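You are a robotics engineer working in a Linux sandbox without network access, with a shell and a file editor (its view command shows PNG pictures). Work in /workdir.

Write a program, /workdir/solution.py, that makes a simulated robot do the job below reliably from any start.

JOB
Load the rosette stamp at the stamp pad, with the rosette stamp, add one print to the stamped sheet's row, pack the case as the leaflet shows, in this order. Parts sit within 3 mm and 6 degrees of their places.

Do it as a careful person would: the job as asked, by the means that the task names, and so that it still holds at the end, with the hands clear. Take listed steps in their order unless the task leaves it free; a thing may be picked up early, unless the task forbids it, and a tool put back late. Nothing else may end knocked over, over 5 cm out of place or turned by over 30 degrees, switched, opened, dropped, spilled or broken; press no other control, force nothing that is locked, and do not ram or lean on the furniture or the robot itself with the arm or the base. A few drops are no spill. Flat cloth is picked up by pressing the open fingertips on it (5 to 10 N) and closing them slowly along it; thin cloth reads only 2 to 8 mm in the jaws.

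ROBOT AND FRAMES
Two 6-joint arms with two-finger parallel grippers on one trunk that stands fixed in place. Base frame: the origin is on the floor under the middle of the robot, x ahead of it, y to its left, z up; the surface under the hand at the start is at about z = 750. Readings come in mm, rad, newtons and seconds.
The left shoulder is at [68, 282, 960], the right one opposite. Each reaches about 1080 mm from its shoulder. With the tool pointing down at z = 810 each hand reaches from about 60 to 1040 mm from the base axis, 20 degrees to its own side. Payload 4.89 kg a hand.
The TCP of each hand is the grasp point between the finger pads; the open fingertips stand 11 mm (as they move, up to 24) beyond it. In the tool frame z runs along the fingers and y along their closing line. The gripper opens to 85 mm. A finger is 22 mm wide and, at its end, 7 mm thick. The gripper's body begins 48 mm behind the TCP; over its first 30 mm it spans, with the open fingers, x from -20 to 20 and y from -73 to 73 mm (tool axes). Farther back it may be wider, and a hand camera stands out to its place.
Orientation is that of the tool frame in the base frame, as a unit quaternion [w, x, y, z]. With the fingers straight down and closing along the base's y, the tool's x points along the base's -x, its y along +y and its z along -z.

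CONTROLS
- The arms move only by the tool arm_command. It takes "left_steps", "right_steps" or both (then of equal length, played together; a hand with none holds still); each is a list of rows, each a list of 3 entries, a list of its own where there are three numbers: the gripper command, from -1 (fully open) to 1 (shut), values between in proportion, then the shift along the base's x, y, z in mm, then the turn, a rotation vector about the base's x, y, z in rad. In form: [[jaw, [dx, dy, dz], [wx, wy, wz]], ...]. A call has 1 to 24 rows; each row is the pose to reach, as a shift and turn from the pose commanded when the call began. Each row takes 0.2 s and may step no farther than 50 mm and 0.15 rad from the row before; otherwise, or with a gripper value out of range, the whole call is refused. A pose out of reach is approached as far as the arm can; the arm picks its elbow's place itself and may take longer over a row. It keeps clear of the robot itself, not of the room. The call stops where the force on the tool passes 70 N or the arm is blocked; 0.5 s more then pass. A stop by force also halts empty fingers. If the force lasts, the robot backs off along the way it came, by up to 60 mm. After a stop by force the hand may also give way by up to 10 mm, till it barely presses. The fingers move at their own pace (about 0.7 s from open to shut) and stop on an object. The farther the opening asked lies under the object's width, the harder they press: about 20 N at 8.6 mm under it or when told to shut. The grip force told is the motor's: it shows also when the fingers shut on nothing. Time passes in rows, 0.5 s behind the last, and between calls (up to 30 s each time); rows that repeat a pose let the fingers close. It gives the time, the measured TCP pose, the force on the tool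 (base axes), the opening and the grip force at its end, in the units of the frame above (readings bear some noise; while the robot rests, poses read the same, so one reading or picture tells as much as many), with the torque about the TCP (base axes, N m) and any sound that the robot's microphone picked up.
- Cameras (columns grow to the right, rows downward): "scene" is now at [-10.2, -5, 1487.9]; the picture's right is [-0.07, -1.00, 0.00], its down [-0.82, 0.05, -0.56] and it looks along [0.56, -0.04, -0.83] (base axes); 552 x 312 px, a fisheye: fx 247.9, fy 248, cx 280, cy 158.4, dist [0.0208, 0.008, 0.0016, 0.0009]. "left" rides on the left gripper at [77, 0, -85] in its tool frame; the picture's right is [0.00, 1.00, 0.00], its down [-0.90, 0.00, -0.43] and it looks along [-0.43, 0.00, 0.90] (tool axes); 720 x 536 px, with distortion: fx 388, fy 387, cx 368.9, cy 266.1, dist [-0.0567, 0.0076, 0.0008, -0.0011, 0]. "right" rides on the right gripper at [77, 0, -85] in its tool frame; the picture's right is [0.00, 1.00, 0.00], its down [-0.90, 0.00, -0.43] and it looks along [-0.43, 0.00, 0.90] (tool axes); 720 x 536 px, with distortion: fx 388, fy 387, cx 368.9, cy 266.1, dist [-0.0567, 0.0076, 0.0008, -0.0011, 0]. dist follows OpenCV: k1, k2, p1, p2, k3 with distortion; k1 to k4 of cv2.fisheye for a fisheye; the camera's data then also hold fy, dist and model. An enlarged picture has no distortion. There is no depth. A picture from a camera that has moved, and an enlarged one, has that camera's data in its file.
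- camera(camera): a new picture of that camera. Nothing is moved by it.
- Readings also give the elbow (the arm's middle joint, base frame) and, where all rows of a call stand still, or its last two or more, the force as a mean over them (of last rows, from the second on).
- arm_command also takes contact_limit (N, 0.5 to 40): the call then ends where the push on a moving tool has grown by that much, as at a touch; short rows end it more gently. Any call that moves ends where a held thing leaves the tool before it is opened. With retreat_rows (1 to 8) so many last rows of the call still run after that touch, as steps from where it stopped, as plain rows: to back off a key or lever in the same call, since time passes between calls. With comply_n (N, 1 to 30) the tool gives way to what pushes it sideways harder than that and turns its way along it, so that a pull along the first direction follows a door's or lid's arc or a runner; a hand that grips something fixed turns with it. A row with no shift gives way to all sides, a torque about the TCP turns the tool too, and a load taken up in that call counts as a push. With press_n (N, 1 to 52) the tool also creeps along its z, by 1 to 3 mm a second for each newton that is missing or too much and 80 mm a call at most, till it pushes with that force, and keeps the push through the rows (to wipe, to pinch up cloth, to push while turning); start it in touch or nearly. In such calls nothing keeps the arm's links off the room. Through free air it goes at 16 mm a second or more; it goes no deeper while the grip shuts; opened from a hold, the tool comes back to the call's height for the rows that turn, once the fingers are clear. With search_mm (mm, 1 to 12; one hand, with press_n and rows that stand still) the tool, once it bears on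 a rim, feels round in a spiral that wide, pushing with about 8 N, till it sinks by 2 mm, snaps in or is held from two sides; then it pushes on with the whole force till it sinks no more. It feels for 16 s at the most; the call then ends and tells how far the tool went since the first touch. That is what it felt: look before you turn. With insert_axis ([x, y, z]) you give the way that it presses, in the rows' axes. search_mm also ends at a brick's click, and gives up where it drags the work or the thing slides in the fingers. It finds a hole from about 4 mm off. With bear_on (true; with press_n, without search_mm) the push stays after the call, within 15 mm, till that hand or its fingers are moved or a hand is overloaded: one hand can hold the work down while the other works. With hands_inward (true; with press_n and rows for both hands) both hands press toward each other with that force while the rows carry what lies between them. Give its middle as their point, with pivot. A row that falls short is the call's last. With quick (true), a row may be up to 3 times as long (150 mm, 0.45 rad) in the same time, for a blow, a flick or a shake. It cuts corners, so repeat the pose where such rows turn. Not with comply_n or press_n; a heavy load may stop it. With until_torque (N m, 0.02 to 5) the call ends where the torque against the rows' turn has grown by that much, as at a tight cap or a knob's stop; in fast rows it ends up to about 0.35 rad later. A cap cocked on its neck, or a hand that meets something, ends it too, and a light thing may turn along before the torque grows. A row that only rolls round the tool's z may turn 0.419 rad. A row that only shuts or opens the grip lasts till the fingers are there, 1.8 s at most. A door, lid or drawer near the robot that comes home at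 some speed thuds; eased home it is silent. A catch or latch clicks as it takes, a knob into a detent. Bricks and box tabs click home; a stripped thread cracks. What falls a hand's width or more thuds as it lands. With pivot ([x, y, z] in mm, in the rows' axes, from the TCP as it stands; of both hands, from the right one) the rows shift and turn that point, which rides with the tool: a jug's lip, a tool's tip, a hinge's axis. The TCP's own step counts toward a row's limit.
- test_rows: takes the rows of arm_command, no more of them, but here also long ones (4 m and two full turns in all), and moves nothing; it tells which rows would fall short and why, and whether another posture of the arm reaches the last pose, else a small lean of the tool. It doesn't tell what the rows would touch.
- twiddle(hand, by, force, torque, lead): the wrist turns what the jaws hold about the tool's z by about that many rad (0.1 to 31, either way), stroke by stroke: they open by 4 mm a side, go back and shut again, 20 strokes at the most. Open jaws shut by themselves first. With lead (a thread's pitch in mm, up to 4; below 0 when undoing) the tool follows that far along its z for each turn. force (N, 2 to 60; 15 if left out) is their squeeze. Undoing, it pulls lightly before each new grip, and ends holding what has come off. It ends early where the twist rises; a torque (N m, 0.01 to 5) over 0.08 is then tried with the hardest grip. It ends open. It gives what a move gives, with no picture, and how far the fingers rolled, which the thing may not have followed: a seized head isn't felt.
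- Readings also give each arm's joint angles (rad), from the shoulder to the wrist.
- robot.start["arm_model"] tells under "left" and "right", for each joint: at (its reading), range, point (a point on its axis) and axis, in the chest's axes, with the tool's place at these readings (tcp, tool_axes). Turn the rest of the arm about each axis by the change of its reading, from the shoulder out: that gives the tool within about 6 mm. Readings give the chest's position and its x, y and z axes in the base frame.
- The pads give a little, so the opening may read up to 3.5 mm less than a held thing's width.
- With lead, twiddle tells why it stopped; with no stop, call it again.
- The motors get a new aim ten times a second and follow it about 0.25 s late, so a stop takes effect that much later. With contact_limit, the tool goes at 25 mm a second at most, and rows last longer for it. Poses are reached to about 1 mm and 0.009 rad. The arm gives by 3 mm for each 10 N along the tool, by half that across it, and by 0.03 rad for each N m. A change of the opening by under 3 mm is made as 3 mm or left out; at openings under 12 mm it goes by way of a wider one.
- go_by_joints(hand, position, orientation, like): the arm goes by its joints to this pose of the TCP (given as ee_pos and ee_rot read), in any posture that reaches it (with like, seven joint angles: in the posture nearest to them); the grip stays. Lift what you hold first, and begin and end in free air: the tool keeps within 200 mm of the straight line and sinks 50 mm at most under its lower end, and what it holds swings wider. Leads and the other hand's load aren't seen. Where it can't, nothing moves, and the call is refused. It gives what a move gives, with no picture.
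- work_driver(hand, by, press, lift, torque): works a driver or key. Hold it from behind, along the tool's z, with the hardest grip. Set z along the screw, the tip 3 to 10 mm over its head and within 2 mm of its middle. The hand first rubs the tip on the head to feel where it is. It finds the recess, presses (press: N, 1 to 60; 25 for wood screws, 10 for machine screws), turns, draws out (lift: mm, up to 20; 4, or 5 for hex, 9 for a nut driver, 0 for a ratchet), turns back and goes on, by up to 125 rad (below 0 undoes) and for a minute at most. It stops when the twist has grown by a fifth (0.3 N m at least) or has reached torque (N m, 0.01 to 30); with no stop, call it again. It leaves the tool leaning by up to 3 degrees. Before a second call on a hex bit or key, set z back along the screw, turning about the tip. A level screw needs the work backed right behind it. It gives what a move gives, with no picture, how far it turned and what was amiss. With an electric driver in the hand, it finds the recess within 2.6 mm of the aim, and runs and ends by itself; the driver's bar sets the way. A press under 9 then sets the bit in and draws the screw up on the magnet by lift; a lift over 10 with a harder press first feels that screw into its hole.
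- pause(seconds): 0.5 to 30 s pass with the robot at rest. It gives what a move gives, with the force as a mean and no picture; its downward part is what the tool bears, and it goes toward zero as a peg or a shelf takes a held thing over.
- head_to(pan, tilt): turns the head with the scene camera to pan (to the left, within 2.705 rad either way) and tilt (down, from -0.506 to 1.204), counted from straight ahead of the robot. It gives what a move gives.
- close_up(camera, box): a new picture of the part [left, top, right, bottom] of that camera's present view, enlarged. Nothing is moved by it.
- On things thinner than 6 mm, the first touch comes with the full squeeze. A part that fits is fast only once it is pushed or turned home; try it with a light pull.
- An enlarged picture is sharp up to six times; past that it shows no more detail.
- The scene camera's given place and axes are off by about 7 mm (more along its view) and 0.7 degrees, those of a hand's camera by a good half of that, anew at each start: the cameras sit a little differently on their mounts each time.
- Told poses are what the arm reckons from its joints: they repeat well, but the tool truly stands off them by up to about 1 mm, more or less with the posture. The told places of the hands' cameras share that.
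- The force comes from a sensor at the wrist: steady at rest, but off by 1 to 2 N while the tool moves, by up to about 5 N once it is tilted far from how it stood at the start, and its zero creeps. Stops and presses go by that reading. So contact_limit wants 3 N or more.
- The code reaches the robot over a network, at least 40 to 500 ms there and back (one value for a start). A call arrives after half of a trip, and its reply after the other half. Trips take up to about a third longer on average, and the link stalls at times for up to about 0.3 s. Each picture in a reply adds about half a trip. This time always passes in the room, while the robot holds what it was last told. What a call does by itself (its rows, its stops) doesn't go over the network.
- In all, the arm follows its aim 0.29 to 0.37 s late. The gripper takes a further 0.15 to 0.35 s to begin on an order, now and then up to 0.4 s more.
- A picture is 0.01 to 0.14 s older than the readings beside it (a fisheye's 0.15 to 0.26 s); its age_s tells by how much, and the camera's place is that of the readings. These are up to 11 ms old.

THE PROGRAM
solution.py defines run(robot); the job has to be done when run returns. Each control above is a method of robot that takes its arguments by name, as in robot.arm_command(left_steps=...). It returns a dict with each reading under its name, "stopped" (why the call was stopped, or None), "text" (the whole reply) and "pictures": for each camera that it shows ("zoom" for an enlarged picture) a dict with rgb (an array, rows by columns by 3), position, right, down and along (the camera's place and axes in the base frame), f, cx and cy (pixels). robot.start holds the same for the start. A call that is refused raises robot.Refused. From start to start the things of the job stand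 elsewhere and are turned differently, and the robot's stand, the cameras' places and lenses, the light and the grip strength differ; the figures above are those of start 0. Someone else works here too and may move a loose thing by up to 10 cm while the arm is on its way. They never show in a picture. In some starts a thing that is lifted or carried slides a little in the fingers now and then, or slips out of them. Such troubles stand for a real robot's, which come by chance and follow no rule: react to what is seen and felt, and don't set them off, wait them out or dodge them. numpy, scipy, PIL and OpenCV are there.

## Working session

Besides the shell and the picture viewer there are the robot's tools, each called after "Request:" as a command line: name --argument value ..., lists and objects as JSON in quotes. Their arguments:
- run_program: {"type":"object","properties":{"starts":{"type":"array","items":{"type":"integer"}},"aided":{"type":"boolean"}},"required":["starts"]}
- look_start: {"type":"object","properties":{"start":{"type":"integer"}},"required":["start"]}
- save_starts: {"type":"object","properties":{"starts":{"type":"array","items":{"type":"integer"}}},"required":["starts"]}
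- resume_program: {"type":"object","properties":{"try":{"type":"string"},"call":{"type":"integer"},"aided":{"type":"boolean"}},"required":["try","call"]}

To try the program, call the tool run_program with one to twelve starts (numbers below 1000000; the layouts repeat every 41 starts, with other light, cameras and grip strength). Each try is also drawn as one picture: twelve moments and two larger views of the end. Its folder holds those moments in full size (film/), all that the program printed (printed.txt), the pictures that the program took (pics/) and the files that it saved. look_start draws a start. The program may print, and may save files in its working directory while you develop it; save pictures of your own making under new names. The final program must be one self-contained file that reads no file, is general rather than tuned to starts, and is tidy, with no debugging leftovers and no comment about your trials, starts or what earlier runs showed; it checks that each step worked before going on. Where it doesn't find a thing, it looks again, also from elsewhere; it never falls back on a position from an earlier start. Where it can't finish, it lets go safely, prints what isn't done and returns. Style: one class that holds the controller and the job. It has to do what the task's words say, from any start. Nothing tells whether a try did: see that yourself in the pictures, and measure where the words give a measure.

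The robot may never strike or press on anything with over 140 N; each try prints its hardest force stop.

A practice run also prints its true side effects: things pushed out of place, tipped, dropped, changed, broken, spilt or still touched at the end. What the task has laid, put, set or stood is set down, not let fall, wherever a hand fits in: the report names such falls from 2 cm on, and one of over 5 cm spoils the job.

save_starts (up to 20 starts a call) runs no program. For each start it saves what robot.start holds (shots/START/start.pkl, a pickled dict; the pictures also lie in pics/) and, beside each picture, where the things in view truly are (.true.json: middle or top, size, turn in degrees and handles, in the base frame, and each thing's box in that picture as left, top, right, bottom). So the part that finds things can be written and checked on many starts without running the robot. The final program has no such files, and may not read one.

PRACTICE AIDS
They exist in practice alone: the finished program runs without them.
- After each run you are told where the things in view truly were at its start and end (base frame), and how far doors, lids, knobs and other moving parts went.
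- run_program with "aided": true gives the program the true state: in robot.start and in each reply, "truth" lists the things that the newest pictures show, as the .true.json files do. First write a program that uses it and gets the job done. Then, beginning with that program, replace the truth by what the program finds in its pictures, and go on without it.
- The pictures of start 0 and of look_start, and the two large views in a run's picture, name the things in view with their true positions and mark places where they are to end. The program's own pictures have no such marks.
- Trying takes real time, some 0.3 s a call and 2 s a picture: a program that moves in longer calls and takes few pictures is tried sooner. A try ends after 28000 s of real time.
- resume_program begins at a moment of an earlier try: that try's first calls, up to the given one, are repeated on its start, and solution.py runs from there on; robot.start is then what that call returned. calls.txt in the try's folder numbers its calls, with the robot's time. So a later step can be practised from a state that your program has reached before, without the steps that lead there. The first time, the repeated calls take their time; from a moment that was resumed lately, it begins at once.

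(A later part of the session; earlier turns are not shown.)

```bash
cd /workdir && ls && wc -l src/*.py && ls runs | tail -30
```

```text
__pycache__
pics
runs
shots
solution.py
src
start0
tools
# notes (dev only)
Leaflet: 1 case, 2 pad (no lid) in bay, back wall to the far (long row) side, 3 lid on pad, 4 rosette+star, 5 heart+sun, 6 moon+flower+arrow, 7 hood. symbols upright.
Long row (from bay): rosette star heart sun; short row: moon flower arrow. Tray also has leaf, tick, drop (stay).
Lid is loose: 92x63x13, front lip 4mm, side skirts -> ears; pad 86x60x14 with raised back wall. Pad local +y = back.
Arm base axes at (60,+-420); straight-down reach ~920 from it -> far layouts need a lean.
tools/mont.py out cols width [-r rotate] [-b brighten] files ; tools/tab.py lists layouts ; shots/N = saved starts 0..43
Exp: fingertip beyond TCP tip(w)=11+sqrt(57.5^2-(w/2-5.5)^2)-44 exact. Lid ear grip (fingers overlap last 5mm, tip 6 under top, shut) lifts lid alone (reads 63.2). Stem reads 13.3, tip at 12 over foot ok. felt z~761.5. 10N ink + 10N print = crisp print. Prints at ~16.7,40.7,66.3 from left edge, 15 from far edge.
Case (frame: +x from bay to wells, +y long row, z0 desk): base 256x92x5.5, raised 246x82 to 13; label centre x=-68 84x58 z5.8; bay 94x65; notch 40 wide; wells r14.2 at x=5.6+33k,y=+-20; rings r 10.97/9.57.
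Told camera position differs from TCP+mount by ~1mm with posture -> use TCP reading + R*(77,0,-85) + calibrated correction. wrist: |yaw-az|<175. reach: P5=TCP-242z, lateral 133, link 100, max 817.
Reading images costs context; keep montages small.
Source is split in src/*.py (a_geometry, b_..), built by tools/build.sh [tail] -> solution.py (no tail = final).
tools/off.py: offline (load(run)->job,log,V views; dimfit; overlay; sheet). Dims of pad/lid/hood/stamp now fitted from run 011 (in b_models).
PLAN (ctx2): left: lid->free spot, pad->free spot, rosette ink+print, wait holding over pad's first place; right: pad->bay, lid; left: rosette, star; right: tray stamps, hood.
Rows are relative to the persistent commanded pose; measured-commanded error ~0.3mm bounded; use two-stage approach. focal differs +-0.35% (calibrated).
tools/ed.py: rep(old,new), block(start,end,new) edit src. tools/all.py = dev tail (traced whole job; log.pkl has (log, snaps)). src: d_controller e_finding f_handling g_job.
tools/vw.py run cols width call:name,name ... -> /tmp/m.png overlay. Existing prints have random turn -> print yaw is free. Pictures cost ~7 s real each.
tools/dev.py [run call [patchdict]] builds traced dev program (env G,S = abort limits; resume from an arm_command call). trace in runs/*/trace.txt
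  162 src/a_geometry.py
  201 src/b_models.py
  238 src/c_pictures.py
  234 src/d_controller.py
  220 src/e_finding.py
  166 src/f_handling.py
  214 src/g_job.py
 1435 total
026_start119
026_start120
026_start121
026_start122
026_start123
027_start121
028_start124
028_start125
028_start126
028_start127
028_start128
028_start129
028_start130
028_start131
028_start132
028_start133
028_start134
028_start135
029_start136
029_start137
029_start138
029_start139
029_start140
029_start141
029_start142
029_start143
029_start144
029_start145
029_start146
029_start147
```

```bash
cd /workdir && cat src/a_geometry.py src/b_models.py
```

```text
"""Ink the rosette stamp, add a print to the sheet's row and pack the stamp case.

Lengths are in mm and angles in rad. A pose is a 4 x 4 matrix. The frame of a thing lies under
its middle, with x along its length and z up. Things are found by their colours in the hand
cameras' pictures and then measured by fitting their shapes to the edges seen there.
"""
from contextlib import suppress
from functools import lru_cache
from itertools import chain, cycle, product
from types import SimpleNamespace as Record

import cv2
import numpy as np
from scipy.ndimage import gaussian_filter1d
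from scipy.spatial import ConvexHull
from scipy.spatial.transform import Rotation


# ---------------------------------------------------------------- poses and shapes

def pose(x=0.0, y=0.0, z=0.0, yaw=0.0, pitch=0.0, roll=0.0):
    matrix = np.eye(4)
    matrix[:3, :3] = Rotation.from_euler("ZYX", [yaw, pitch, roll]).as_matrix()
    matrix[:3, 3] = x, y, z
    return matrix


def offset(vector):
    """The pose of a shift and a rotation vector, given as six numbers."""
    matrix = pose(*vector[:3])
    matrix[:3, :3] = Rotation.from_rotvec(vector[3:]).as_matrix()
    return matrix


def inverse(matrix):
    return np.linalg.inv(matrix)


def transform(matrix, points):
    return np.asarray(points, float) @ matrix[:3, :3].T + matrix[:3, 3]


def raised(matrix, height):
    return pose(z=height) @ matrix


def heading(matrix):
    return np.arctan2(matrix[1, 0], matrix[0, 0])


def tilt(matrix):
    return np.arccos(np.clip(matrix[2, 2], -1, 1))


def wrap(angle, period=2 * np.pi):
    return (angle + period / 2) % period - period / 2


def apart(first, second):
    """The level distance of two poses."""
    return np.linalg.norm(first[:2, 3] - second[:2, 3])


def toppled(matrix):
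    return tilt(matrix) > 1.1


def unspun(matrix):
    """The pose of a round thing that lies on its side, turned about its axis so that its y is level."""
    return pose(*matrix[:3, 3], np.arctan2(matrix[1, 2], matrix[0, 2]), tilt(matrix))


def levelled(matrix, z):
    return pose(*matrix[:2, 3], z, heading(matrix))


def turns(count):
    return np.arange(count) * 2 * np.pi / count


def tipped(matrix, pivot, axes):
    """A pose turned about a pivot's origin by each of some rotation vectors in the pivot's x and y."""
    return [pivot @ offset([0, 0, 0, x, y, 0]) @ inverse(pivot) @ matrix for x, y in axes]


def polar(radii):
    """Points at even angles round the origin, the first on the y axis."""
    angle = turns(len(radii))
    return np.c_[-np.sin(angle), np.cos(angle)] * np.array(radii)[:, None]


def circle(radius, x=0.0, y=0.0, count=40):
    return polar([radius] * count) + [x, y]


def rectangle(length, width, x=0.0, y=0.0):
    return np.array([[-1, -1], [1, -1], [1, 1], [-1, 1]]) * [length / 2, width / 2] + [x, y]


def level(outline, z):
    return np.c_[outline, np.full(len(outline), float(z))]


def solid(*points):
    """A convex part: its corners, its triangles and its bounding planes."""
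    hull = ConvexHull(np.vstack(points))
    return Record(corners=hull.points[hull.vertices], triangles=hull.points[hull.simplices],
                  planes=np.unique(hull.equations.round(3), axis=0))


def prism(outline, bottom, top):
    return solid(level(outline, bottom), level(outline, top))


def turned(*profile):
    """A convex part turned about z from (radius, height) pairs."""
    return solid(*(level(circle(radius), z) for radius, z in profile))


def pierces(part, eye, points, margin, end=1.0):
    """Whether the sight lines from eye to the points (or on to `end` times as far) meet the part."""
    normals = part.planes[:, :3]
    room = margin - part.planes[:, 3] - normals @ eye
    rate = (points - eye) @ normals.T
    share = room / np.where(np.abs(rate) < 1e-9, 1e-9, rate)
    enter = np.where(rate < 0, share, 0).max(axis=1)
    leave = np.where(rate >= 0, share, end).min(axis=1)
    return enter < np.minimum(leave, end)


def surface(parts, spacing):
    """The corners of some parts, and points spread over their faces."""
    points = []
    for triangle in np.vstack([part.triangles for part in parts]):
        steps = int(np.linalg.norm(np.ptp(triangle, axis=0)) / spacing) + 1
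        shares = [(a, b, steps - a - b) for a in range(steps + 1) for b in range(steps + 1 - a)]
        points.extend(np.array(shares) / steps @ triangle)
    kept = np.unique(np.round(np.array(points) / spacing), axis=0, return_index=True)[1]
    return np.vstack([np.array(points)[kept]] + [part.corners for part in parts])


def clearance(points, obstacles):
    """How far the points keep from the obstacles, given as (shape, pose); 20 if farther."""
    least = 20.0
    for model, where in obstacles:
        local = transform(inverse(where), points)
        low, high = model.corners.min(axis=0) - least, model.corners.max(axis=0) + least
        near = local[np.all((low < local) & (local < high), axis=1)]
        for part in model.parts if len(near) else ():
            least = min(least, (near @ part.planes[:, :3].T + part.planes[:, 3]).max(axis=1).min())
    return least


def along(loop, spacing):
    """Points spread evenly round a closed line, and the line's direction at each."""
    sides = np.roll(loop, -1, axis=0) - loop
    lengths = np.linalg.norm(sides, axis=1)
    ends = np.cumsum(lengths)
    runs = np.arange(spacing / 2, ends[-1], spacing)
    side = np.searchsorted(ends, runs)
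    directions = sides[side] / lengths[side, None]
    return loop[side] + directions * (runs - ends[side] + lengths[side])[:, None], directions


# ---------------------------------------------------------------- the robot

DESK = 750.0
SIDE = {"left": 1, "right": -1}
SHOULDER = np.array([60.0, 420.0, 960.0])
WRIST_BEHIND, WRIST_ASIDE, WRIST_LINK = 242.0, 133.0, 100.0
EASY_STRETCH, FULL_STRETCH, WRIST_ROLL, FULL_LEAN = 785.0, 810.0, 2.85, 0.8
CAMERA_PLACE, SIGHT = np.array([[77.0, 0.0, -85.0], [-0.26, 0.0, 0.966]])
JAWS = 85.0
DOWNWARD = pose(pitch=np.pi)
TRAVEL_HEIGHT = DESK + 125
RESTS = {"left": (380.0, 450.0, 1050.0), "right": (330.0, -660.0, 1050.0)}
GIVE = 0.5


def hand_pose(x, y, z, yaw=0.0, lean=0.0):
    """Fingers down, the camera behind them as seen along yaw, the fingertips leaning ahead."""
    return pose(x, y, z, yaw, -lean) @ DOWNWARD


def fingertip(opening):
    """How far the fingertips stand beyond the TCP."""
    return np.sqrt(57.5 ** 2 - (opening / 2 - 5.5) ** 2) - 33


def gripper(opening):
    """The fingers, their linkage and the body, in the tool's frame."""
    tip, half = fingertip(opening), opening / 2
    parts = [prism(rectangle(44, 100), -85, -48)]
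    for side in (-1, 1):
        parts.append(prism(rectangle(22, 7.5, y=side * (half + 3.75)), tip - 38, tip))
        parts.append(solid(level(rectangle(15, 9, y=side * (half + 8)), tip - 1),
                           level(rectangle(15, 20, y=side * (half + 12)), tip - 40)))
        parts.append(solid(level(rectangle(30, 26, y=side * (half + 13)), tip - 38),
                           level(rectangle(40, 30 + half / 2, y=side * (28 + 0.45 * half)), -60)))
    return parts


@lru_cache
def hand_points(opening):
    """Points on the gripper and its camera, in the tool's frame."""
    body, *fingers = gripper(opening)
    return np.vstack([surface(fingers, 4), surface([body, prism(rectangle(70, 80, x=65), -115, -78)], 10)])


def posture(hand, tool):
    """The arm's bearing, its stretch from shoulder to wrist and the wrist's roll at a tool pose."""
    wrist = tool[:3, 3] - WRIST_BEHIND * tool[:3, 2] - SHOULDER * [1, SIDE[hand], 1]
    aside = np.arcsin(min(1.0, WRIST_ASIDE / np.linalg.norm(wrist[:2])))
    bearing = np.arctan2(wrist[1], wrist[0]) + SIDE[hand] * aside
    link = np.cross(tool[:3, 2], [-np.sin(bearing), np.cos(bearing), 0])
    link /= np.linalg.norm(link)
    span = wrist - WRIST_LINK * link
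    stretch = np.hypot(span[:2] @ [np.cos(bearing), np.sin(bearing)], span[2])
    return bearing, stretch, np.arctan2(-link @ tool[:3, 1], -link @ tool[:3, 0])


# ---------------------------------------------------------------- the things

FLOOR, DECK, BAY, WELL = 5.6, 13.0, -68.0, 14.2
WELLS = {name: (5.6 + 33.0 * (k % 4), 20.0 if k < 4 else -20.0)
         for k, name in enumerate(["rosette", "star", "heart", "sun", "moon", "flower", "arrow"])}
STAMP_HEIGHT, LABEL, PRINT = 27.0, 4.7, 9.0
FELT, HOOD_ROOF = 11.5, 34.3
TOP, LEANING, LYING = pose(z=STAMP_HEIGHT), pose(-4, 0, 7, pitch=0.5), pose(-11, 0, 15.5, pitch=1.94)
LEANS = (0, 0.25, -0.25, 0.5, -0.5)

DESK_COLOUR, WOOD, PURPLE, WHITE = (51, 40, 29), (140, 111, 72), (85, 68, 125), (172, 175, 168)
COLOURS = {"rosette": (124, 97, 136), "star": (124, 97, 136), "heart": (135, 81, 101), "sun": (135, 113, 46),
           "moon": (65, 98, 134), "flower": (135, 81, 42), "arrow": (130, 50, 51),
           "leaf": (90, 118, 53), "tick": (62, 110, 73), "drop": (64, 111, 122)}
BRIGHTER, DARKER, ANY = np.full(3, 0.58), np.full(3, -0.58), np.zeros(3)
BLUER, WARMER, GREYER = np.array([[-0.3, -0.35, 0.9], [0.8, 0.5, 0.0], [0.3, 0.5, 0.8]])


def mark(outline, z, step, window=None):
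    """A printed edge: the colour step into it, and the window, at the deck's height, in which it shows."""
    return Record(loop=level(outline, z), step=step, window=window)


def shape(bodies, spacing, sketch=(), marks=(), parts=None, **handling):
    """A thing: the bodies that give its outline (convex parts, and the colour step into them), the spacing
    of its edge points, its sketch from above, its solid parts and, if it is handled, its grips and width."""
    parts = parts or [part for body, _ in bodies for part in body]
    corners = np.vstack([part.corners for part in parts])
    return Record(bodies=bodies, spacing=spacing, sketch=sketch, marks=marks, parts=parts, corners=corners,
                  skin=surface(parts, 10) if handling else None, height=corners[:, 2].max(),
                  radius=np.linalg.norm(corners[:, :2], axis=1).max(), **handling)


def pinch(width, x, z, yaw, lean=0.0):
    """The tool's pose in a thing's frame with the fingertips at x and their lowest corner at z."""
    return hand_pose(x, 0, z + 11 * abs(np.sin(lean)), yaw, lean) @ pose(z=-fingertip(width))


def case_shape():
    parts = [prism(rectangle(256, 92), 0, FLOOR), prism(rectangle(144, 82, 51), FLOOR, DECK),
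             prism(rectangle(8, 82, -119), FLOOR, DECK)]
    parts += [prism(rectangle(27, 8.5, x, y), FLOOR, DECK) for x, y in rectangle(67, 73.5, BAY)]
    bay = rectangle(84, 58, BAY)
    marks = [mark(bay, FLOOR + 0.2, BLUER, rectangle(92, 63, BAY))]
    sketch = [(rectangle(256, 92), WOOD), (bay, PURPLE)]
    for name, (x, y) in WELLS.items():
        sketch.append((circle(WELL, x, y), np.multiply(COLOURS[name], 0.7)))
        if name != "rosette":
            marks += [mark(circle(radius, x, y), FLOOR + 0.2, step, circle(WELL - 1.5, x, y))
                      for radius, step in ((10.97, DARKER), (9.57, BRIGHTER))]
    outline = [parts[0], prism(rectangle(171, 82, 37.5), FLOOR, DECK), prism(rectangle(35, 82, -105.5), FLOOR, DECK)]
    return shape([(outline, WARMER)], 2.5, sketch, marks, parts)


def pad_shape():
    rims = [level(np.vstack([circle(radius, x, y, 16) for x, y in rectangle(80, 54)]), z)
            for radius, z in ((2.4, 0.4), (3, 1), (3, 12.3), (2.4, 12.9))]
    parts = [solid(*rims), prism(rectangle(83.4, 4.8, y=27.6), 10, 14.2)]
    felt = rectangle(81.25, 52.9, y=-1.3)
    grips = [pinch(60, x, 3.5, yaw, lean) for x, yaw, lean in product((0, -26, 26), turns(2), LEANS)]
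    return shape([(parts, BLUER)], 1.5, [(rectangle(86, 60), PURPLE), (felt, (35, 32, 60))],
                 [mark(felt, 12.6, DARKER, rectangle(90, 60, y=-7))], width=60, grips=grips)


def lid_shape():
    """The lid has no back wall; it is gripped at an end, where its skirt stands out past the pad."""
    parts = [prism(rectangle(91.1, 57, y=-3.05), 11.5, 12.6), prism(rectangle(91.1, 1.5, y=-30.8), 8.8, 12.6)]
    skirt = np.array([[31.5, 0], [31.5, 12.6], [-31.5, 12.6], [-31.5, 8.8], [-23.2, 0]])
    for x in (-44.8, 44.8):
        parts.append(solid(*(np.c_[np.full(len(skirt), x + half), skirt] for half in (-0.75, 0.75))))
    grips = [pose(yaw=end) @ pinch(63, 40.5 + 11 * np.cos(lean), 7, yaw, lean * np.cos(yaw))
             for end in turns(2) for yaw in turns(2) for lean in (0, 0.25, 0.45)]
    return shape([(parts, BRIGHTER)], 1.5, [(rectangle(91, 57, y=-3), WHITE)], width=63, grips=grips)


def hood_shape():
    shell = [prism(rectangle(252.5, 89.1), 8, HOOD_ROOF)]
    knob = [turned((7.9, HOOD_ROOF), (7.9, 43)), turned((7.9, 41.7), (11, 43.7), (11, 53.6), (8.8, 56))]
    sketch = [(rectangle(254, 90), (71, 68, 67)), (circle(11), WOOD)]
    grips = [pinch(22, 0, 38, np.pi / 2 + yaw, lean) for yaw in turns(2) for lean in (0, 0.2, -0.2)]
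    parts = [prism(rectangle(254, 90), 0, HOOD_ROOF)] + knob
    return shape([(shell, GREYER), (knob, WARMER)], 2.0, sketch, parts=parts, width=22, grips=grips)


def emblem(name):
    """A stamp's emblem as layers of (outlines, inked), in units of its radius."""
    def discs(radius, ring, count):
        return [circle(radius, x, y) for x, y in polar([ring] * count)]

    if name == "rosette":
        wave = 0.935 + 0.045 * np.cos(14 * turns(168))
        return [([polar(wave + 0.06)], 1), ([polar(wave - 0.06)], 0), (discs(0.063, 0.72, 16), 1),
                (discs(0.165, 0.325, 6) + [circle(0.08)], 0.6), (discs(0.135, 0.325, 6), 0)]
    t = turns(60)
    heart = 0.038 * np.c_[16 * np.sin(t) ** 3, 2.5 + np.cos(np.outer(t, [1, 2, 3, 4])) @ [13, -5, -2, -1]]
    ray = level(rectangle(0.09, 0.27, y=0.615), 0)
    arrow = np.array([[0, 0.68], [-0.5, 0], [-0.19, 0], [-0.19, -0.68], [0.19, -0.68], [0.19, 0], [0.5, 0]])
    figures = {"star": [([polar([0.75, 0.31] * 5)], 1)], "heart": [([heart], 1)], "arrow": [([arrow], 1)],
               "sun": [([circle(0.32)] + [transform(pose(yaw=yaw), ray)[:, :2] for yaw in turns(12)], 1)],
               "moon": [([circle(0.62)], 1), ([circle(0.52, 0.3, 0.15)], 0)], "flower": [(discs(0.23, 0.43, 5), 1)]}
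    return [([circle(1)], 1), ([circle(0.872)], 0)] + figures[name]


def stamp_shape():
    parts = [turned((13, 3.3), (13.5, 3.8), (13.5, 8), (13.1, 8.4)), turned((6.8, 8), (6.7, 25.5), (5.7, STAMP_HEIGHT))]
    grips = [pinch(13.3, 0, 11, yaw, lean) for yaw, lean in product(turns(24), LEANS)]
    grips += [inverse(LYING) @ pinch(13.3, 12, 3, yaw, lean) for yaw, lean in product(turns(2), LEANS)]
    return shape([(parts, ANY)], 1.0, width=13.3, grips=grips)


def label_shape(name):
    """The dark ring round a stamp's emblem, in the frame of the stamp's top."""
    marks = [mark(LABEL * outlines[0], 0, DARKER if inked else BRIGHTER) for outlines, inked in emblem(name)[:2]]
    return shape([], 0.4, marks=marks, parts=[turned((LABEL, -1), (LABEL, 0))])


def sheet_shape():
    return shape([([prism(rectangle(210, 297), 0, 0.1)], BRIGHTER)], 3.0, [(rectangle(210, 297), WHITE)])


def leaflet_shape():
    """A board that leans back on a stand; its frame lies under the middle of its foot."""
    face = [(x, y, z) for x in (-211, 211) for y, z in ((0, 0), (0.6, 0), (148, 274), (148.6, 274))]
    return shape([([solid(face)], BRIGHTER)], 4.0, parts=[solid(face, level(rectangle(422, 190, y=95), 0))])


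SHAPES = {"case": case_shape(), "pad": pad_shape(), "lid": lid_shape(), "hood": hood_shape(),
          "sheet": sheet_shape(), "leaflet": leaflet_shape(), **dict.fromkeys(COLOURS, stamp_shape())}
LABELS = {name: label_shape(name) for name in WELLS}
PLAIN_RING = LABELS["star"]
STAMP_AND_DIE = shape([(SHAPES["star"].parts + [turned((PRINT, 0), (PRINT, 3.4))], ANY)], 1.0)
TABLE = shape([([prism(rectangle(3000, 3000), DESK - 30, DESK)], ANY)], 3.0)

# The parts of the desk in which a search for each thing begins.
ZONES = {"case": (550, -240), "hood": (700, -240), "sheet": (750, 10), "lid": (800, 280), "pad": (800, 280),
         **{name: (730, 180) if name in ("rosette", "star") else (810, -240) for name in COLOURS}}

# The leaflet's order: each part's place in the case, and how often its look repeats in a turn.
LID_ON_PAD = pose(0, -1.4, 2)
PLACES = {"pad": pose(BAY, 0, FLOOR), "lid": pose(BAY, 0, FLOOR) @ LID_ON_PAD,
          **{name: pose(x, y, FLOOR) for name, (x, y) in WELLS.items()}, "hood": pose(z=FLOOR)}
FOLDS = {**dict.fromkeys(PLACES, 1), "rosette": 2, "star": 5, "sun": 12, "flower": 5, "hood": 2}
```

```bash
cd /workdir && cat src/c_pictures.py src/d_controller.py
```

```text
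# ---------------------------------------------------------------- pictures

def corrected(view, optics):
    """A view whose camera is shifted, turned and given another focal length by seven numbers."""
    camera, focal = view.told @ offset(optics[:6]), view.told_focal * (1 + optics[6])
    return Record(**{**vars(view), "camera": camera, "focal": focal})


def project(view, points):
    """The pixels at which points of the base frame show."""
    local = transform(inverse(view.camera), points)
    x, y = (local[..., k] / np.maximum(local[..., 2], 5.0) for k in (0, 1))
    k1, k2, p1, p2, k3 = view.distortion
    r2 = x * x + y * y
    radial = 1 + r2 * (k1 + r2 * (k2 + r2 * k3))
    bent = np.stack([x * radial + 2 * p1 * x * y + p2 * (r2 + 2 * x * x),
                     y * radial + 2 * p2 * x * y + p1 * (r2 + 2 * y * y)], axis=-1)
    return bent * view.focal + view.centre


def sample(image, pixels):
    pixels = np.clip(pixels, -100, 10000).astype(np.float32)
    return cv2.remap(image, pixels[..., 0], pixels[..., 1], cv2.INTER_LINEAR)


def tones(rgb):
    """Log brightness and two log colour ratios, of which shadows change little but the first."""
    red, green, blue = np.moveaxis(np.log(np.asarray(rgb, np.float32) + 3), -1, 0)
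    return np.stack([(red + green + blue) / 3, red - green, blue - green], axis=-1)


def white_balance(view):
    """The gains that make the grey gripper in a picture look grey."""
    grey = view.rgb[cv2.erode(1 - view.clear, np.ones((21, 21))) > 0].mean(axis=0)
    return grey.mean() / grey


def rectify(view, plane, half, grain):
    """The picture laid on a square of a plane's x and y, and where it shows that plane."""
    steps = np.arange(-round(half / grain), round(half / grain) + 1) * grain
    x, y = np.meshgrid(steps, steps)
    pixels = project(view, transform(plane, np.dstack([x, y, 0 * x])))
    shrink = grain * view.focal[0] / np.linalg.norm(view.camera[:3, 3] - plane[:3, 3])
    image = cv2.GaussianBlur(view.rgb, (0, 0), max(0.3, 0.4 * shrink))
    return sample(image, pixels), sample(view.clear, pixels) > 0.99


def peaks(score, count, spacing):
    """The highest separate peaks of a square map, as (score, cells from its middle, index)."""
    score, middle, found = score.copy(), (len(score) - 1) / 2, []
    for _ in range(count):
        row, column = np.unravel_index(np.argmax(score), score.shape)
        found.append((score[row, column], np.array([column - middle, row - middle]), (row, column)))
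        cv2.circle(score, (int(column), int(row)), int(spacing), -1.0, -1)
    return found


def match(image, pattern, mask, angles):
    """For each place of a square pattern in the image, its best correlation over the angles, and that angle."""
    middle = (len(pattern) - 1) // 2
    best, best_angle = -1.0, 0.0
    for angle in angles:
        turn = cv2.getRotationMatrix2D((middle, middle), -np.degrees(angle), 1.0)
        template, counted = (cv2.warpAffine(layer, turn, mask.shape, borderMode=cv2.BORDER_REPLICATE)
                             for layer in (pattern, mask))
        score = cv2.matchTemplate(image, template, cv2.TM_CCOEFF_NORMED, mask=(counted > 0.5).astype(np.uint8))
        score[~(np.abs(score) <= 1)] = 0
        best, best_angle = np.maximum(best, score), np.where(score > best, angle, best_angle)
    return best, best_angle


def painted(layers, half, grain, ground):
    """A square picture of layers of (outlines, colour) on a plain ground."""
    middle = round(half / grain)
    side = 2 * middle + 1
    fine = np.full((4 * side, 4 * side, np.size(ground)), ground, np.float32)
    for outlines, colour in layers:
        for outline in outlines:
            corners = np.round(((outline / grain + middle) * 4 + 1.5) * 16).astype(np.int32)
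            cv2.fillPoly(fine, [corners], np.ravel(colour).astype(float).tolist(), cv2.LINE_8, 4)
    return cv2.resize(fine, (side, side), interpolation=cv2.INTER_AREA)


def label_places(view, plane, radius):
    """Poses on a plane, within a radius of its origin, at which a label's ring shows, the nearest first."""
    grain = 0.2
    brightness = tones(rectify(view, plane, radius + 5.4, grain)[0])[..., 0]
    lines = cv2.morphologyEx(brightness, cv2.MORPH_BLACKHAT, cv2.getStructuringElement(cv2.MORPH_ELLIPSE, (7, 7)))
    ring = painted([([circle(LABEL)], 1), ([circle(0.872 * LABEL)], 0)], 5.4, grain, 0)
    mask = painted([([circle(5.4)], 1), ([circle(3.3)], 0)], 5.4, grain, 0)
    score = match(cv2.GaussianBlur(lines, (0, 0), 1.2), cv2.GaussianBlur(ring, (0, 0), 1.2), mask, [0.0])[0]
    places = [cells * grain for value, cells, _ in peaks(score, 3, 8 / grain) if value > 0.4]
    return [plane @ pose(*place) for place in sorted(places, key=np.linalg.norm)]


def read_emblem(view, label, name):
    """How well a stamp's emblem matches the picture at a label, and the label's pose turned the least to suit it."""
    def details(image):
        return cv2.GaussianBlur(image, (0, 0), 1.2) - cv2.GaussianBlur(image, (0, 0), 4.0)

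    grain, half = LABEL / 40, 180 // FOLDS[name]
    darkness = -tones(rectify(view, label, 1.3 * LABEL, grain)[0])[..., 0]
    pattern, disc = (painted(layers, 1.2, 1 / 40, 0) for layers in (emblem(name), [([circle(1)], 1)]))
    score, angle = match(details(darkness), details(pattern), disc, np.radians(np.arange(-half, half)))
    best, cells, index = peaks(score, 1, 1)[0]
    return best, label @ pose(*(cells * grain), 0, angle[index])


def likeness(image, colour):
    """For each pixel, from 0 to 1, how near its hue is to a colour's; deep shadows do not count."""
    seen = tones(image)
    return np.exp(-np.sum((seen - tones(colour))[..., 1:] ** 2, axis=-1) / 0.06) * np.clip(seen[..., 0] - 2.7, 0, 1)


def sketch_places(view, model, middle, radius):
    """Poses near the middle at which the picture resembles a thing's sketch, the best first."""
    grain, balance = 3.0, np.float32([1, 2, 2])
    image, shown = rectify(view, pose(*middle[:2], DESK + 0.6 * model.height), radius + model.radius + 3 * grain, grain)
    if not shown.any():
        return []
    image = tones(image) * balance
    image[~shown] = np.median(image[shown], axis=0)
    layers = [([outline], colour) for outline, colour in model.sketch]
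    pattern = tones(painted(layers, model.radius + 3 * grain, grain, DESK_COLOUR)) * balance
    mask = cv2.dilate(painted([([model.sketch[0][0]], 1)], model.radius + 3 * grain, grain, 0), np.ones((7, 7)))
    score, angle = match(image, pattern, mask, turns(72))
    return [pose(*(middle[:2] + cells * grain), DESK, angle[index])
            for value, cells, index in peaks(score, 2, 12) if value > 0.2]


def colour_places(view, colour, middle, radius, height=14):
    """Poses near the middle at which the picture has a stamp-sized patch of a colour, the best first."""
    grain = 1.5
    image, shown = rectify(view, pose(*middle[:2], DESK + height), radius, grain)
    inner, outer = (painted([([circle(size)], 1)], 30, grain, 0) for size in (12, 28))
    outer -= painted([([circle(20)], 1)], 30, grain, 0)
    score = cv2.filter2D(likeness(image, colour) * shown, -1, inner / inner.sum() - 1.5 * outer / outer.sum())
    return [pose(*(middle[:2] + cells * grain), DESK) for value, cells, _ in peaks(score, 6, 14) if value > 0.15]


def model_edges(view, model, where, screens):
    """The points of a thing's outline and marks that should show, their directions and colour steps."""
    eye = transform(inverse(where), view.camera[:3, 3])
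    groups = []
    for parts, step in model.bodies:
        for part in parts:
            pixels = project(view, transform(where, part.corners)).astype(np.float32)
            points, directions = along(part.corners[cv2.convexHull(pixels, False, True, False)[:, 0]], model.spacing)
            outward = np.cross(points - eye, directions)
            beside = points + 0.15 * outward / np.linalg.norm(outward, axis=1, keepdims=True)
            shown = ~np.any([pierces(other, eye, beside, 0.0, end=9.0) for other in parts], axis=0)
            groups.append((points[shown], directions[shown], np.tile(step, (shown.sum(), 1))))
    for printed in model.marks:
        points, directions = along(printed.loop, 0.7 * model.spacing)
        shown = np.ones(len(points), bool)
        if printed.window is not None:
            at_deck = points + (eye - points) * (DECK - points[:, 2:]) / (eye[2] - points[:, 2:])
            window = printed.window.astype(np.float32)
            shown = np.array([cv2.pointPolygonTest(window, tuple(point[:2]), False) > 0 for point in at_deck])
        groups.append((points[shown], directions[shown], np.tile(printed.step, (shown.sum(), 1))))
    points, directions, steps = (np.vstack(column) for column in zip(*groups))
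    shown = sample(view.clear, project(view, transform(where, points))[None])[0] > 0.99
    for screen, place in screens:
        local = inverse(place) @ where
        for part in screen.parts:
            shown &= ~pierces(part, transform(local, eye), transform(local, points), 0.3)
    return points[shown], directions[shown], steps[shown]


def seen_edges(view, model, where, screens, reach):
    """For each model edge point, the likeliest edge of the picture within reach of it."""
    points, directions, steps = model_edges(view, model, where, screens)
    if len(points) < 12:
        return None
    pixels = project(view, transform(where, points))
    tangents = project(view, transform(where, points + 0.1 * directions)) - pixels
    tangents /= np.linalg.norm(tangents, axis=1, keepdims=True)
    inward = np.c_[tangents[:, 1], -tangents[:, 0]]
    scale = view.focal[0] / np.linalg.norm(view.camera[:3, 3] - where[:3, 3])
    span = max(reach * scale, 2.0)
    places = np.linspace(-1.5, 1.5, 49) * span
    blur = max(0.7, span / 8)
    image = cv2.GaussianBlur(view.rgb, (0, 0), 0.7 * blur)
    across = pixels[:, None] + places[:, None] * inward[:, None]
    profile = sum(sample(image, across + k * 2 * blur * tangents[:, None]) for k in (-1, 0, 1)) / 3
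    cell = places[1] - places[0]
    slope = gaussian_filter1d(profile, 0.7 * blur / cell, axis=1, order=1) * blur / cell
    strength = np.where(steps.any(axis=1)[:, None], np.einsum("nsk,nk->ns", slope, steps),
                        np.linalg.norm(slope, axis=2))
    before, here, after = strength[:, :-2], strength[:, 1:-1], strength[:, 2:]
    merit = np.where((here >= before) & (here > after), here, 0) * np.exp(-(places[1:-1] / span) ** 2)
    best = np.arange(len(points)), merit.argmax(axis=1)
    shift = 0.5 * (before - after)[best] / np.minimum((before - 2 * here + after)[best], -1e-6)
    found = pixels + (places[1:-1][best[1]] + cell * np.clip(shift, -1, 1))[:, None] * inward
    contrast = merit[best] / (profile.mean(axis=(1, 2)) + 15)
    return Record(view=view, points=points, directions=directions, found=found, inward=inward, scale=scale,
                  weight=np.clip(contrast / 0.03 - 0.3, 0, 1))


def misfit(edges, view, where):
    """How far, in mm, the edges seen lie from those of the thing at a pose."""
    return np.sum((project(view, transform(where, edges.points)) - edges.found) * edges.inward, axis=1) / edges.scale


def solve(errors, weight, start, spread, tolerance):
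    """Robust least squares over parameters that are expected within their spread of zero."""
    values = np.array(start, float)
    free = np.flatnonzero(spread)
    for _ in range(5):
        error = errors(values)
        slopes = np.array([errors(values + 0.01 * spread * (np.arange(len(values)) == k)) - error
                           for k in free]).T / 0.01
        trust = weight / (1 + (error / tolerance) ** 2) ** 2 / (3 * tolerance) ** 2
        normal = slopes.T @ (slopes * trust[:, None]) + np.eye(len(free))
        values[free] -= spread[free] * np.linalg.solve(normal, slopes.T @ (trust * error) + values[free] / spread[free])
    return values


def fit_shape(view, model, guess, spread, scopes, screens=(), frame=None):
    """Fit a shape to the edges within ever smaller scopes of it. It may shift and turn in the frame (else its
    own) by about the spread. Gives its pose and the share of its edges that the picture bears out,
    which counts as none if only those that run one way are."""
    frame = guess if frame is None else frame
    inner = inverse(frame) @ guess
    values, edges = np.zeros(6), None
    for scope in scopes:
        edges = seen_edges(view, model, frame @ offset(values) @ inner, screens, scope)
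        if edges is None:
            return guess, 0.0
        values = solve(lambda v: misfit(edges, view, frame @ offset(v) @ inner), edges.weight,
                       values, spread, max(scope / 2, 0.7 / edges.scale))
    where = frame @ offset(values) @ inner
    borne_out = edges.weight * (np.abs(misfit(edges, view, where)) < max(0.4, 1.0 / edges.scale))
    expected, crosswise = (np.linalg.eigvalsh(edges.directions.T * share @ edges.directions)[1]
                           for share in (1.0, borne_out))
    return where, np.mean(borne_out) if crosswise > min(4, 0.3 * expected - 1) else 0.0


# ---------------------------------------------------------------- the controller and the job

# How far a fit expects a thing to be shifted along and turned about x, y and z.
STANDING = np.array([5, 5, 0.7, 0.002, 0.002, 0.1])
ASKEW = np.array([5, 5, 5, 0.1, 0.1, 0.1])
ROUGHLY = np.array([15, 15, 15, 0.01, 0.01, 0.3])
IN_JAWS = np.array([2, 1, 2, 0.01, 0.05, 0.02])
SHIFTED = np.array([5, 5, 10, 0, 0, 0])
TIPPED = np.array([0, 0, 0, 0.1, 0.1, 0])
GOOD_FIT = {**dict.fromkeys(SHAPES, 0.65), "hood": 0.5}
OVERVIEW, WORK_WIDTH = 390, 960
PAPER_GAP = 1.2
TRIES = 10


class Setback(Exception):
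    """A step has not worked, and may be tried again."""


class StampJob:
    """Controls both arms and their cameras, and does the job."""

    def __init__(self, robot):
        self.robot = robot
        self.state = dict(robot.start)
        self.jaws = dict.fromkeys(SIDE, JAWS)
        self.held = dict.fromkeys(SIDE)
        self.optics = {hand: np.zeros(7) for hand in SIDE}
        self.gains = dict.fromkeys(SIDE, 1.0)
        self.lens = {hand: self.as_view(hand, robot.start["pictures"][hand]) for hand in SIDE}
        self.gains = {hand: white_balance(self.lens[hand]) for hand in SIDE}
        self.resting = dict.fromkeys(SIDE, False)
        self.at, self.first_at = {}, {}
        self.packed = set()
        self.misses = []
        self.print_place = None
        self.pressed = False
        self.steps_done = 0

    # ------------------------------------------------------------ moving

    def tool(self, hand):
        w, x, y, z = self.state[f"{hand}_ee_rot"]
        matrix = pose(*self.state[f"{hand}_ee_pos"])
        matrix[:3, :3] = Rotation.from_quat([x, y, z, w]).as_matrix()
        return matrix

    def free_hands(self):
        return [hand for hand in SIDE if not self.held[hand]]

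    def opening(self, hand):
        return self.state[f"{hand}_opening"]

    def lift_force(self, hand):
        return self.state[f"{hand}_ft_force"][2]

    def play(self, hand, poses, **options):
        """Send poses as rows; false if the arm was stopped on the way or fell short."""
        origin = self.tool(hand)
        jaw = 1 - 2 * self.jaws[hand] / JAWS
        for first in range(0, len(poses), 24):
            part = poses[first:first + 24]
            rows = [[jaw, (step[:3, 3] - origin[:3, 3]).tolist(),
                     Rotation.from_matrix(step[:3, :3] @ origin[:3, :3].T).as_rotvec().tolist()] for step in part]
            self.state.update(self.robot.arm_command(**{f"{hand}_steps": rows}, **options))
            self.check_holds()
            if self.state["stopped"] or np.linalg.norm((self.tool(hand) - part[-1])[:3, 3]) > 12:
                return False
            origin = part[-1]
        return True

    def check_holds(self):
        """Notice when a held thing has left the fingers."""
        for hand, load in self.held.items():
            if load and self.opening(hand) < load.model.width - 4:
                self.held[hand] = None
                self.at[load.name] = levelled(self.tool(hand) @ load.pose, DESK)
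                raise Setback(f"the {load.name} slipped out of the fingers")

    def line(self, hand, start, end, stride):
        """Poses on a straight line, turning the way round that the wrist allows."""
        def numbers(tool):
            yaw, pitch, roll = Rotation.from_matrix((tool @ DOWNWARD)[:3, :3]).as_euler("ZYX")
            bearing = posture(hand, tool)[0]
            return np.r_[tool[:3, 3], bearing + wrap(yaw - bearing), pitch, roll]

        first = numbers(start)
        change = numbers(end) - first
        count = int(max(np.linalg.norm(change[:3]) / stride, np.linalg.norm(change[3:]) / 0.11)) + 1
        return [pose(*(first + change * (k + 1) / count)) @ DOWNWARD for k in range(count)]

    def path(self, hand, waypoints, stride):
        poses = [self.tool(hand)]
        for waypoint in waypoints:
            poses += self.line(hand, poses[-1], waypoint, stride)
        return poses[1:]

    def move(self, hand, *waypoints, stride=40.0):
        """Move through free air."""
        self.play(hand, self.path(hand, waypoints, stride))
        if self.state["stopped"]:
            raise Setback(f"the {hand} arm was stopped: {self.state['stopped']}")

    def feel(self, hand, *waypoints, stride, limit):
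        """Move until the tool touches something; true if it did not get to the end."""
        return not self.play(hand, self.path(hand, waypoints, stride), contact_limit=limit)

    def set_jaws(self, hand, opening):
        self.jaws[hand] = opening
        self.play(hand, [self.tool(hand)])

    def travel(self, hand, target, height=TRAVEL_HEIGHT):
        """Go to a pose at no less than a height on the way, with the other hand out of the way."""
        self.rest("left" if hand == "right" else "right")
        self.resting[hand] = False
        self.cross(hand, target, height)

    def cross(self, hand, target, height):
        up, over = (raised(end, max(0.0, height - end[2, 3])) for end in (self.tool(hand), target))
        self.move(hand, up, up, over, over, target, stride=30.0 if self.held[hand] else 45.0)

    def rest(self, hand):
        if not self.resting[hand]:
            self.jaws[hand] = JAWS
            self.cross(hand, hand_pose(*RESTS[hand]), TRAVEL_HEIGHT)
            self.resting[hand] = True

    # ------------------------------------------------------------ looking

    def as_view(self, hand, picture):
        """A picture with its camera, and a mask of the part that the gripper leaves clear."""
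        tool = self.tool(hand)
        told = pose(*transform(tool, CAMERA_PLACE))
        axes = np.array([picture[axis] for axis in ("right", "down", "along")]).T
        told[:3, :3] = Rotation.from_matrix(axes).as_matrix()
        view = corrected(Record(rgb=picture["rgb"].astype(np.float32) * self.gains[hand], tool=tool, told=told,
                                told_focal=np.array([picture["f"], picture.get("fy", picture["f"])]),
                                centre=np.array([picture["cx"], picture["cy"]]),
                                distortion=picture.get("dist", np.zeros(5))), self.optics[hand])
        view.clear = np.zeros(view.rgb.shape[:2], np.float32)
        view.clear[4:-4, 4:-4] = 1
        for part in gripper(self.opening(hand)):
            hull = cv2.convexHull(np.clip(project(view, transform(tool, part.corners)), -9000, 9000).astype(np.int32))
            cv2.fillConvexPoly(view.clear, hull, 0)
            cv2.polylines(view.clear, [hull], True, 0, int(view.focal[0] / 55))
        return view

    def look(self, hand):
        self.state.update(self.robot.camera(camera=hand))
        return self.as_view(hand, self.state["pictures"][hand])

    def look_close(self, hand, point, radius):
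        """An enlarged picture of what lies within a radius of a point."""
        lens = corrected(self.lens[hand], self.optics[hand])
        lens.camera = self.tool(hand) @ inverse(lens.tool) @ lens.camera
        size = np.array(lens.rgb.shape[1::-1])
        reach = radius * lens.focal[1] / np.linalg.norm(point - lens.camera[:3, 3])
        half = size / size[1] * np.clip(reach, 44, size[1] / 2)
        middle = np.clip(project(lens, point), half, size - half)
        self.state.update(self.robot.close_up(camera=hand, box=[int(k) for k in np.r_[middle - half, middle + half]]))
        return self.as_view(hand, self.state["pictures"]["zoom"])

    def look_at(self, hand, name, where):
        """A picture of a thing, enlarged unless the thing is big."""
        model = SHAPES[name]
        if model.radius > 100:
            return self.look(hand)
        return self.look_close(hand, transform(where, [0, 0, model.height / 2]), max(model.radius + 8, 34))

    def face(self, hand, point, distance, turn=0.0, lean=-0.1):
        """Bring the camera over a point, tipped toward the shoulder as far as reach and room demand."""
        bearing = posture(hand, hand_pose(*point))[0]
        tool = hand_pose(0, 0, 0, bearing + turn, lean)
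        tool[:3, 3] = -tool[:3, :3] @ (distance * SIGHT + CAMERA_PLACE)
        for tip in np.arange(0, 1.0, 0.05):
            target = pose(*point, bearing, -tip) @ pose(yaw=-bearing) @ tool
            room = clearance(transform(target, hand_points(JAWS)), self.obstacles(None))
            if posture(hand, target)[1] < EASY_STRETCH and room > 15:
                break
        self.travel(hand, target)

    def others(self, name):
        """All things but one, standing or held, as (shape, pose)."""
        things = [(SHAPES[other], where) for other, where in self.at.items() if other != name]
        return things + [(load.model, self.tool(hand) @ load.pose)
                         for hand, load in self.held.items() if load and load.name != name]

    def fit(self, view, name, guess, spread, reach, frame=None):
        """Fit a thing's shape to a picture in which other things hide parts of it. The case counts as
        a little lower, so that what barely stands out of it is not taken as hidden."""
        screens = [(model, raised(where, -2.0 * (model is SHAPES["case"]))) for model, where in self.others(name)
                   if model is not SHAPES[name] or apart(where, guess) > 20]
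        if name == "case" and self.packed and apart(self.at["case"], guess) > 4:
            screens += [(SHAPES[part], guess @ PLACES[part]) for part in self.packed]
        outline = STAMP_AND_DIE if name in COLOURS and toppled(guess) else SHAPES[name]
        return fit_shape(view, outline, guess, spread, np.geomspace(reach, 0.6, 5), screens, frame)

    def best_fit(self, view, name, starts, spread, reaches, frame=None):
        """The best of the fits from several starts; a later one has to be clearly better."""
        best = starts[0], 0.0
        for start, reach in product(starts, reaches):
            where, quality = self.fit(view, name, start, spread, reach, frame)
            if quality > best[1] + 0.04:
                best = where, quality
            if best[1] > GOOD_FIT[name] + 0.26:
                break
        return best

    def calibrate(self, hand):
        """Work out how a hand's camera sits on its mount, from views of the case from several sides."""
        self.glimpse(hand, "case")
        case, views = levelled(self.at["case"], DESK), []
        for turn, lean in ((-1.1, 0.0), (0.0, 0.45), (1.1, 0.0)):
            self.face(hand, case[:3, 3], 240, turn, lean)
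            views.append(self.look(hand))

        def errors(values):
            return np.concatenate([misfit(seen, corrected(seen.view, values[:7]), case @ offset(values[7:]))
                                   for seen in edges])

        values, spread = np.zeros(13), np.array([5, 5, 7, 0.01, 0.01, 0.01, 0.01, 10, 10, 0.3, 0, 0, 0.05])
        for scope in np.geomspace(10, 1.2, 7):
            edges = [seen_edges(corrected(view, values[:7]), SHAPES["case"], case @ offset(values[7:]),
                                self.others("case"), scope) for view in views]
            if None in edges:
                raise Setback("the case is out of sight")
            weight = np.concatenate([seen.weight for seen in edges])
            values = solve(errors, weight, values, spread, scope / 2)
        borne_out = weight * (np.abs(errors(values)) < 0.6)
        if min(map(np.mean, np.split(borne_out, np.cumsum([len(seen.weight) for seen in edges[:-1]])))) < 0.7:
            raise Setback("the views of the case do not agree")
        self.optics[hand], self.at["case"] = values[:7], case @ offset(values[7:])
```

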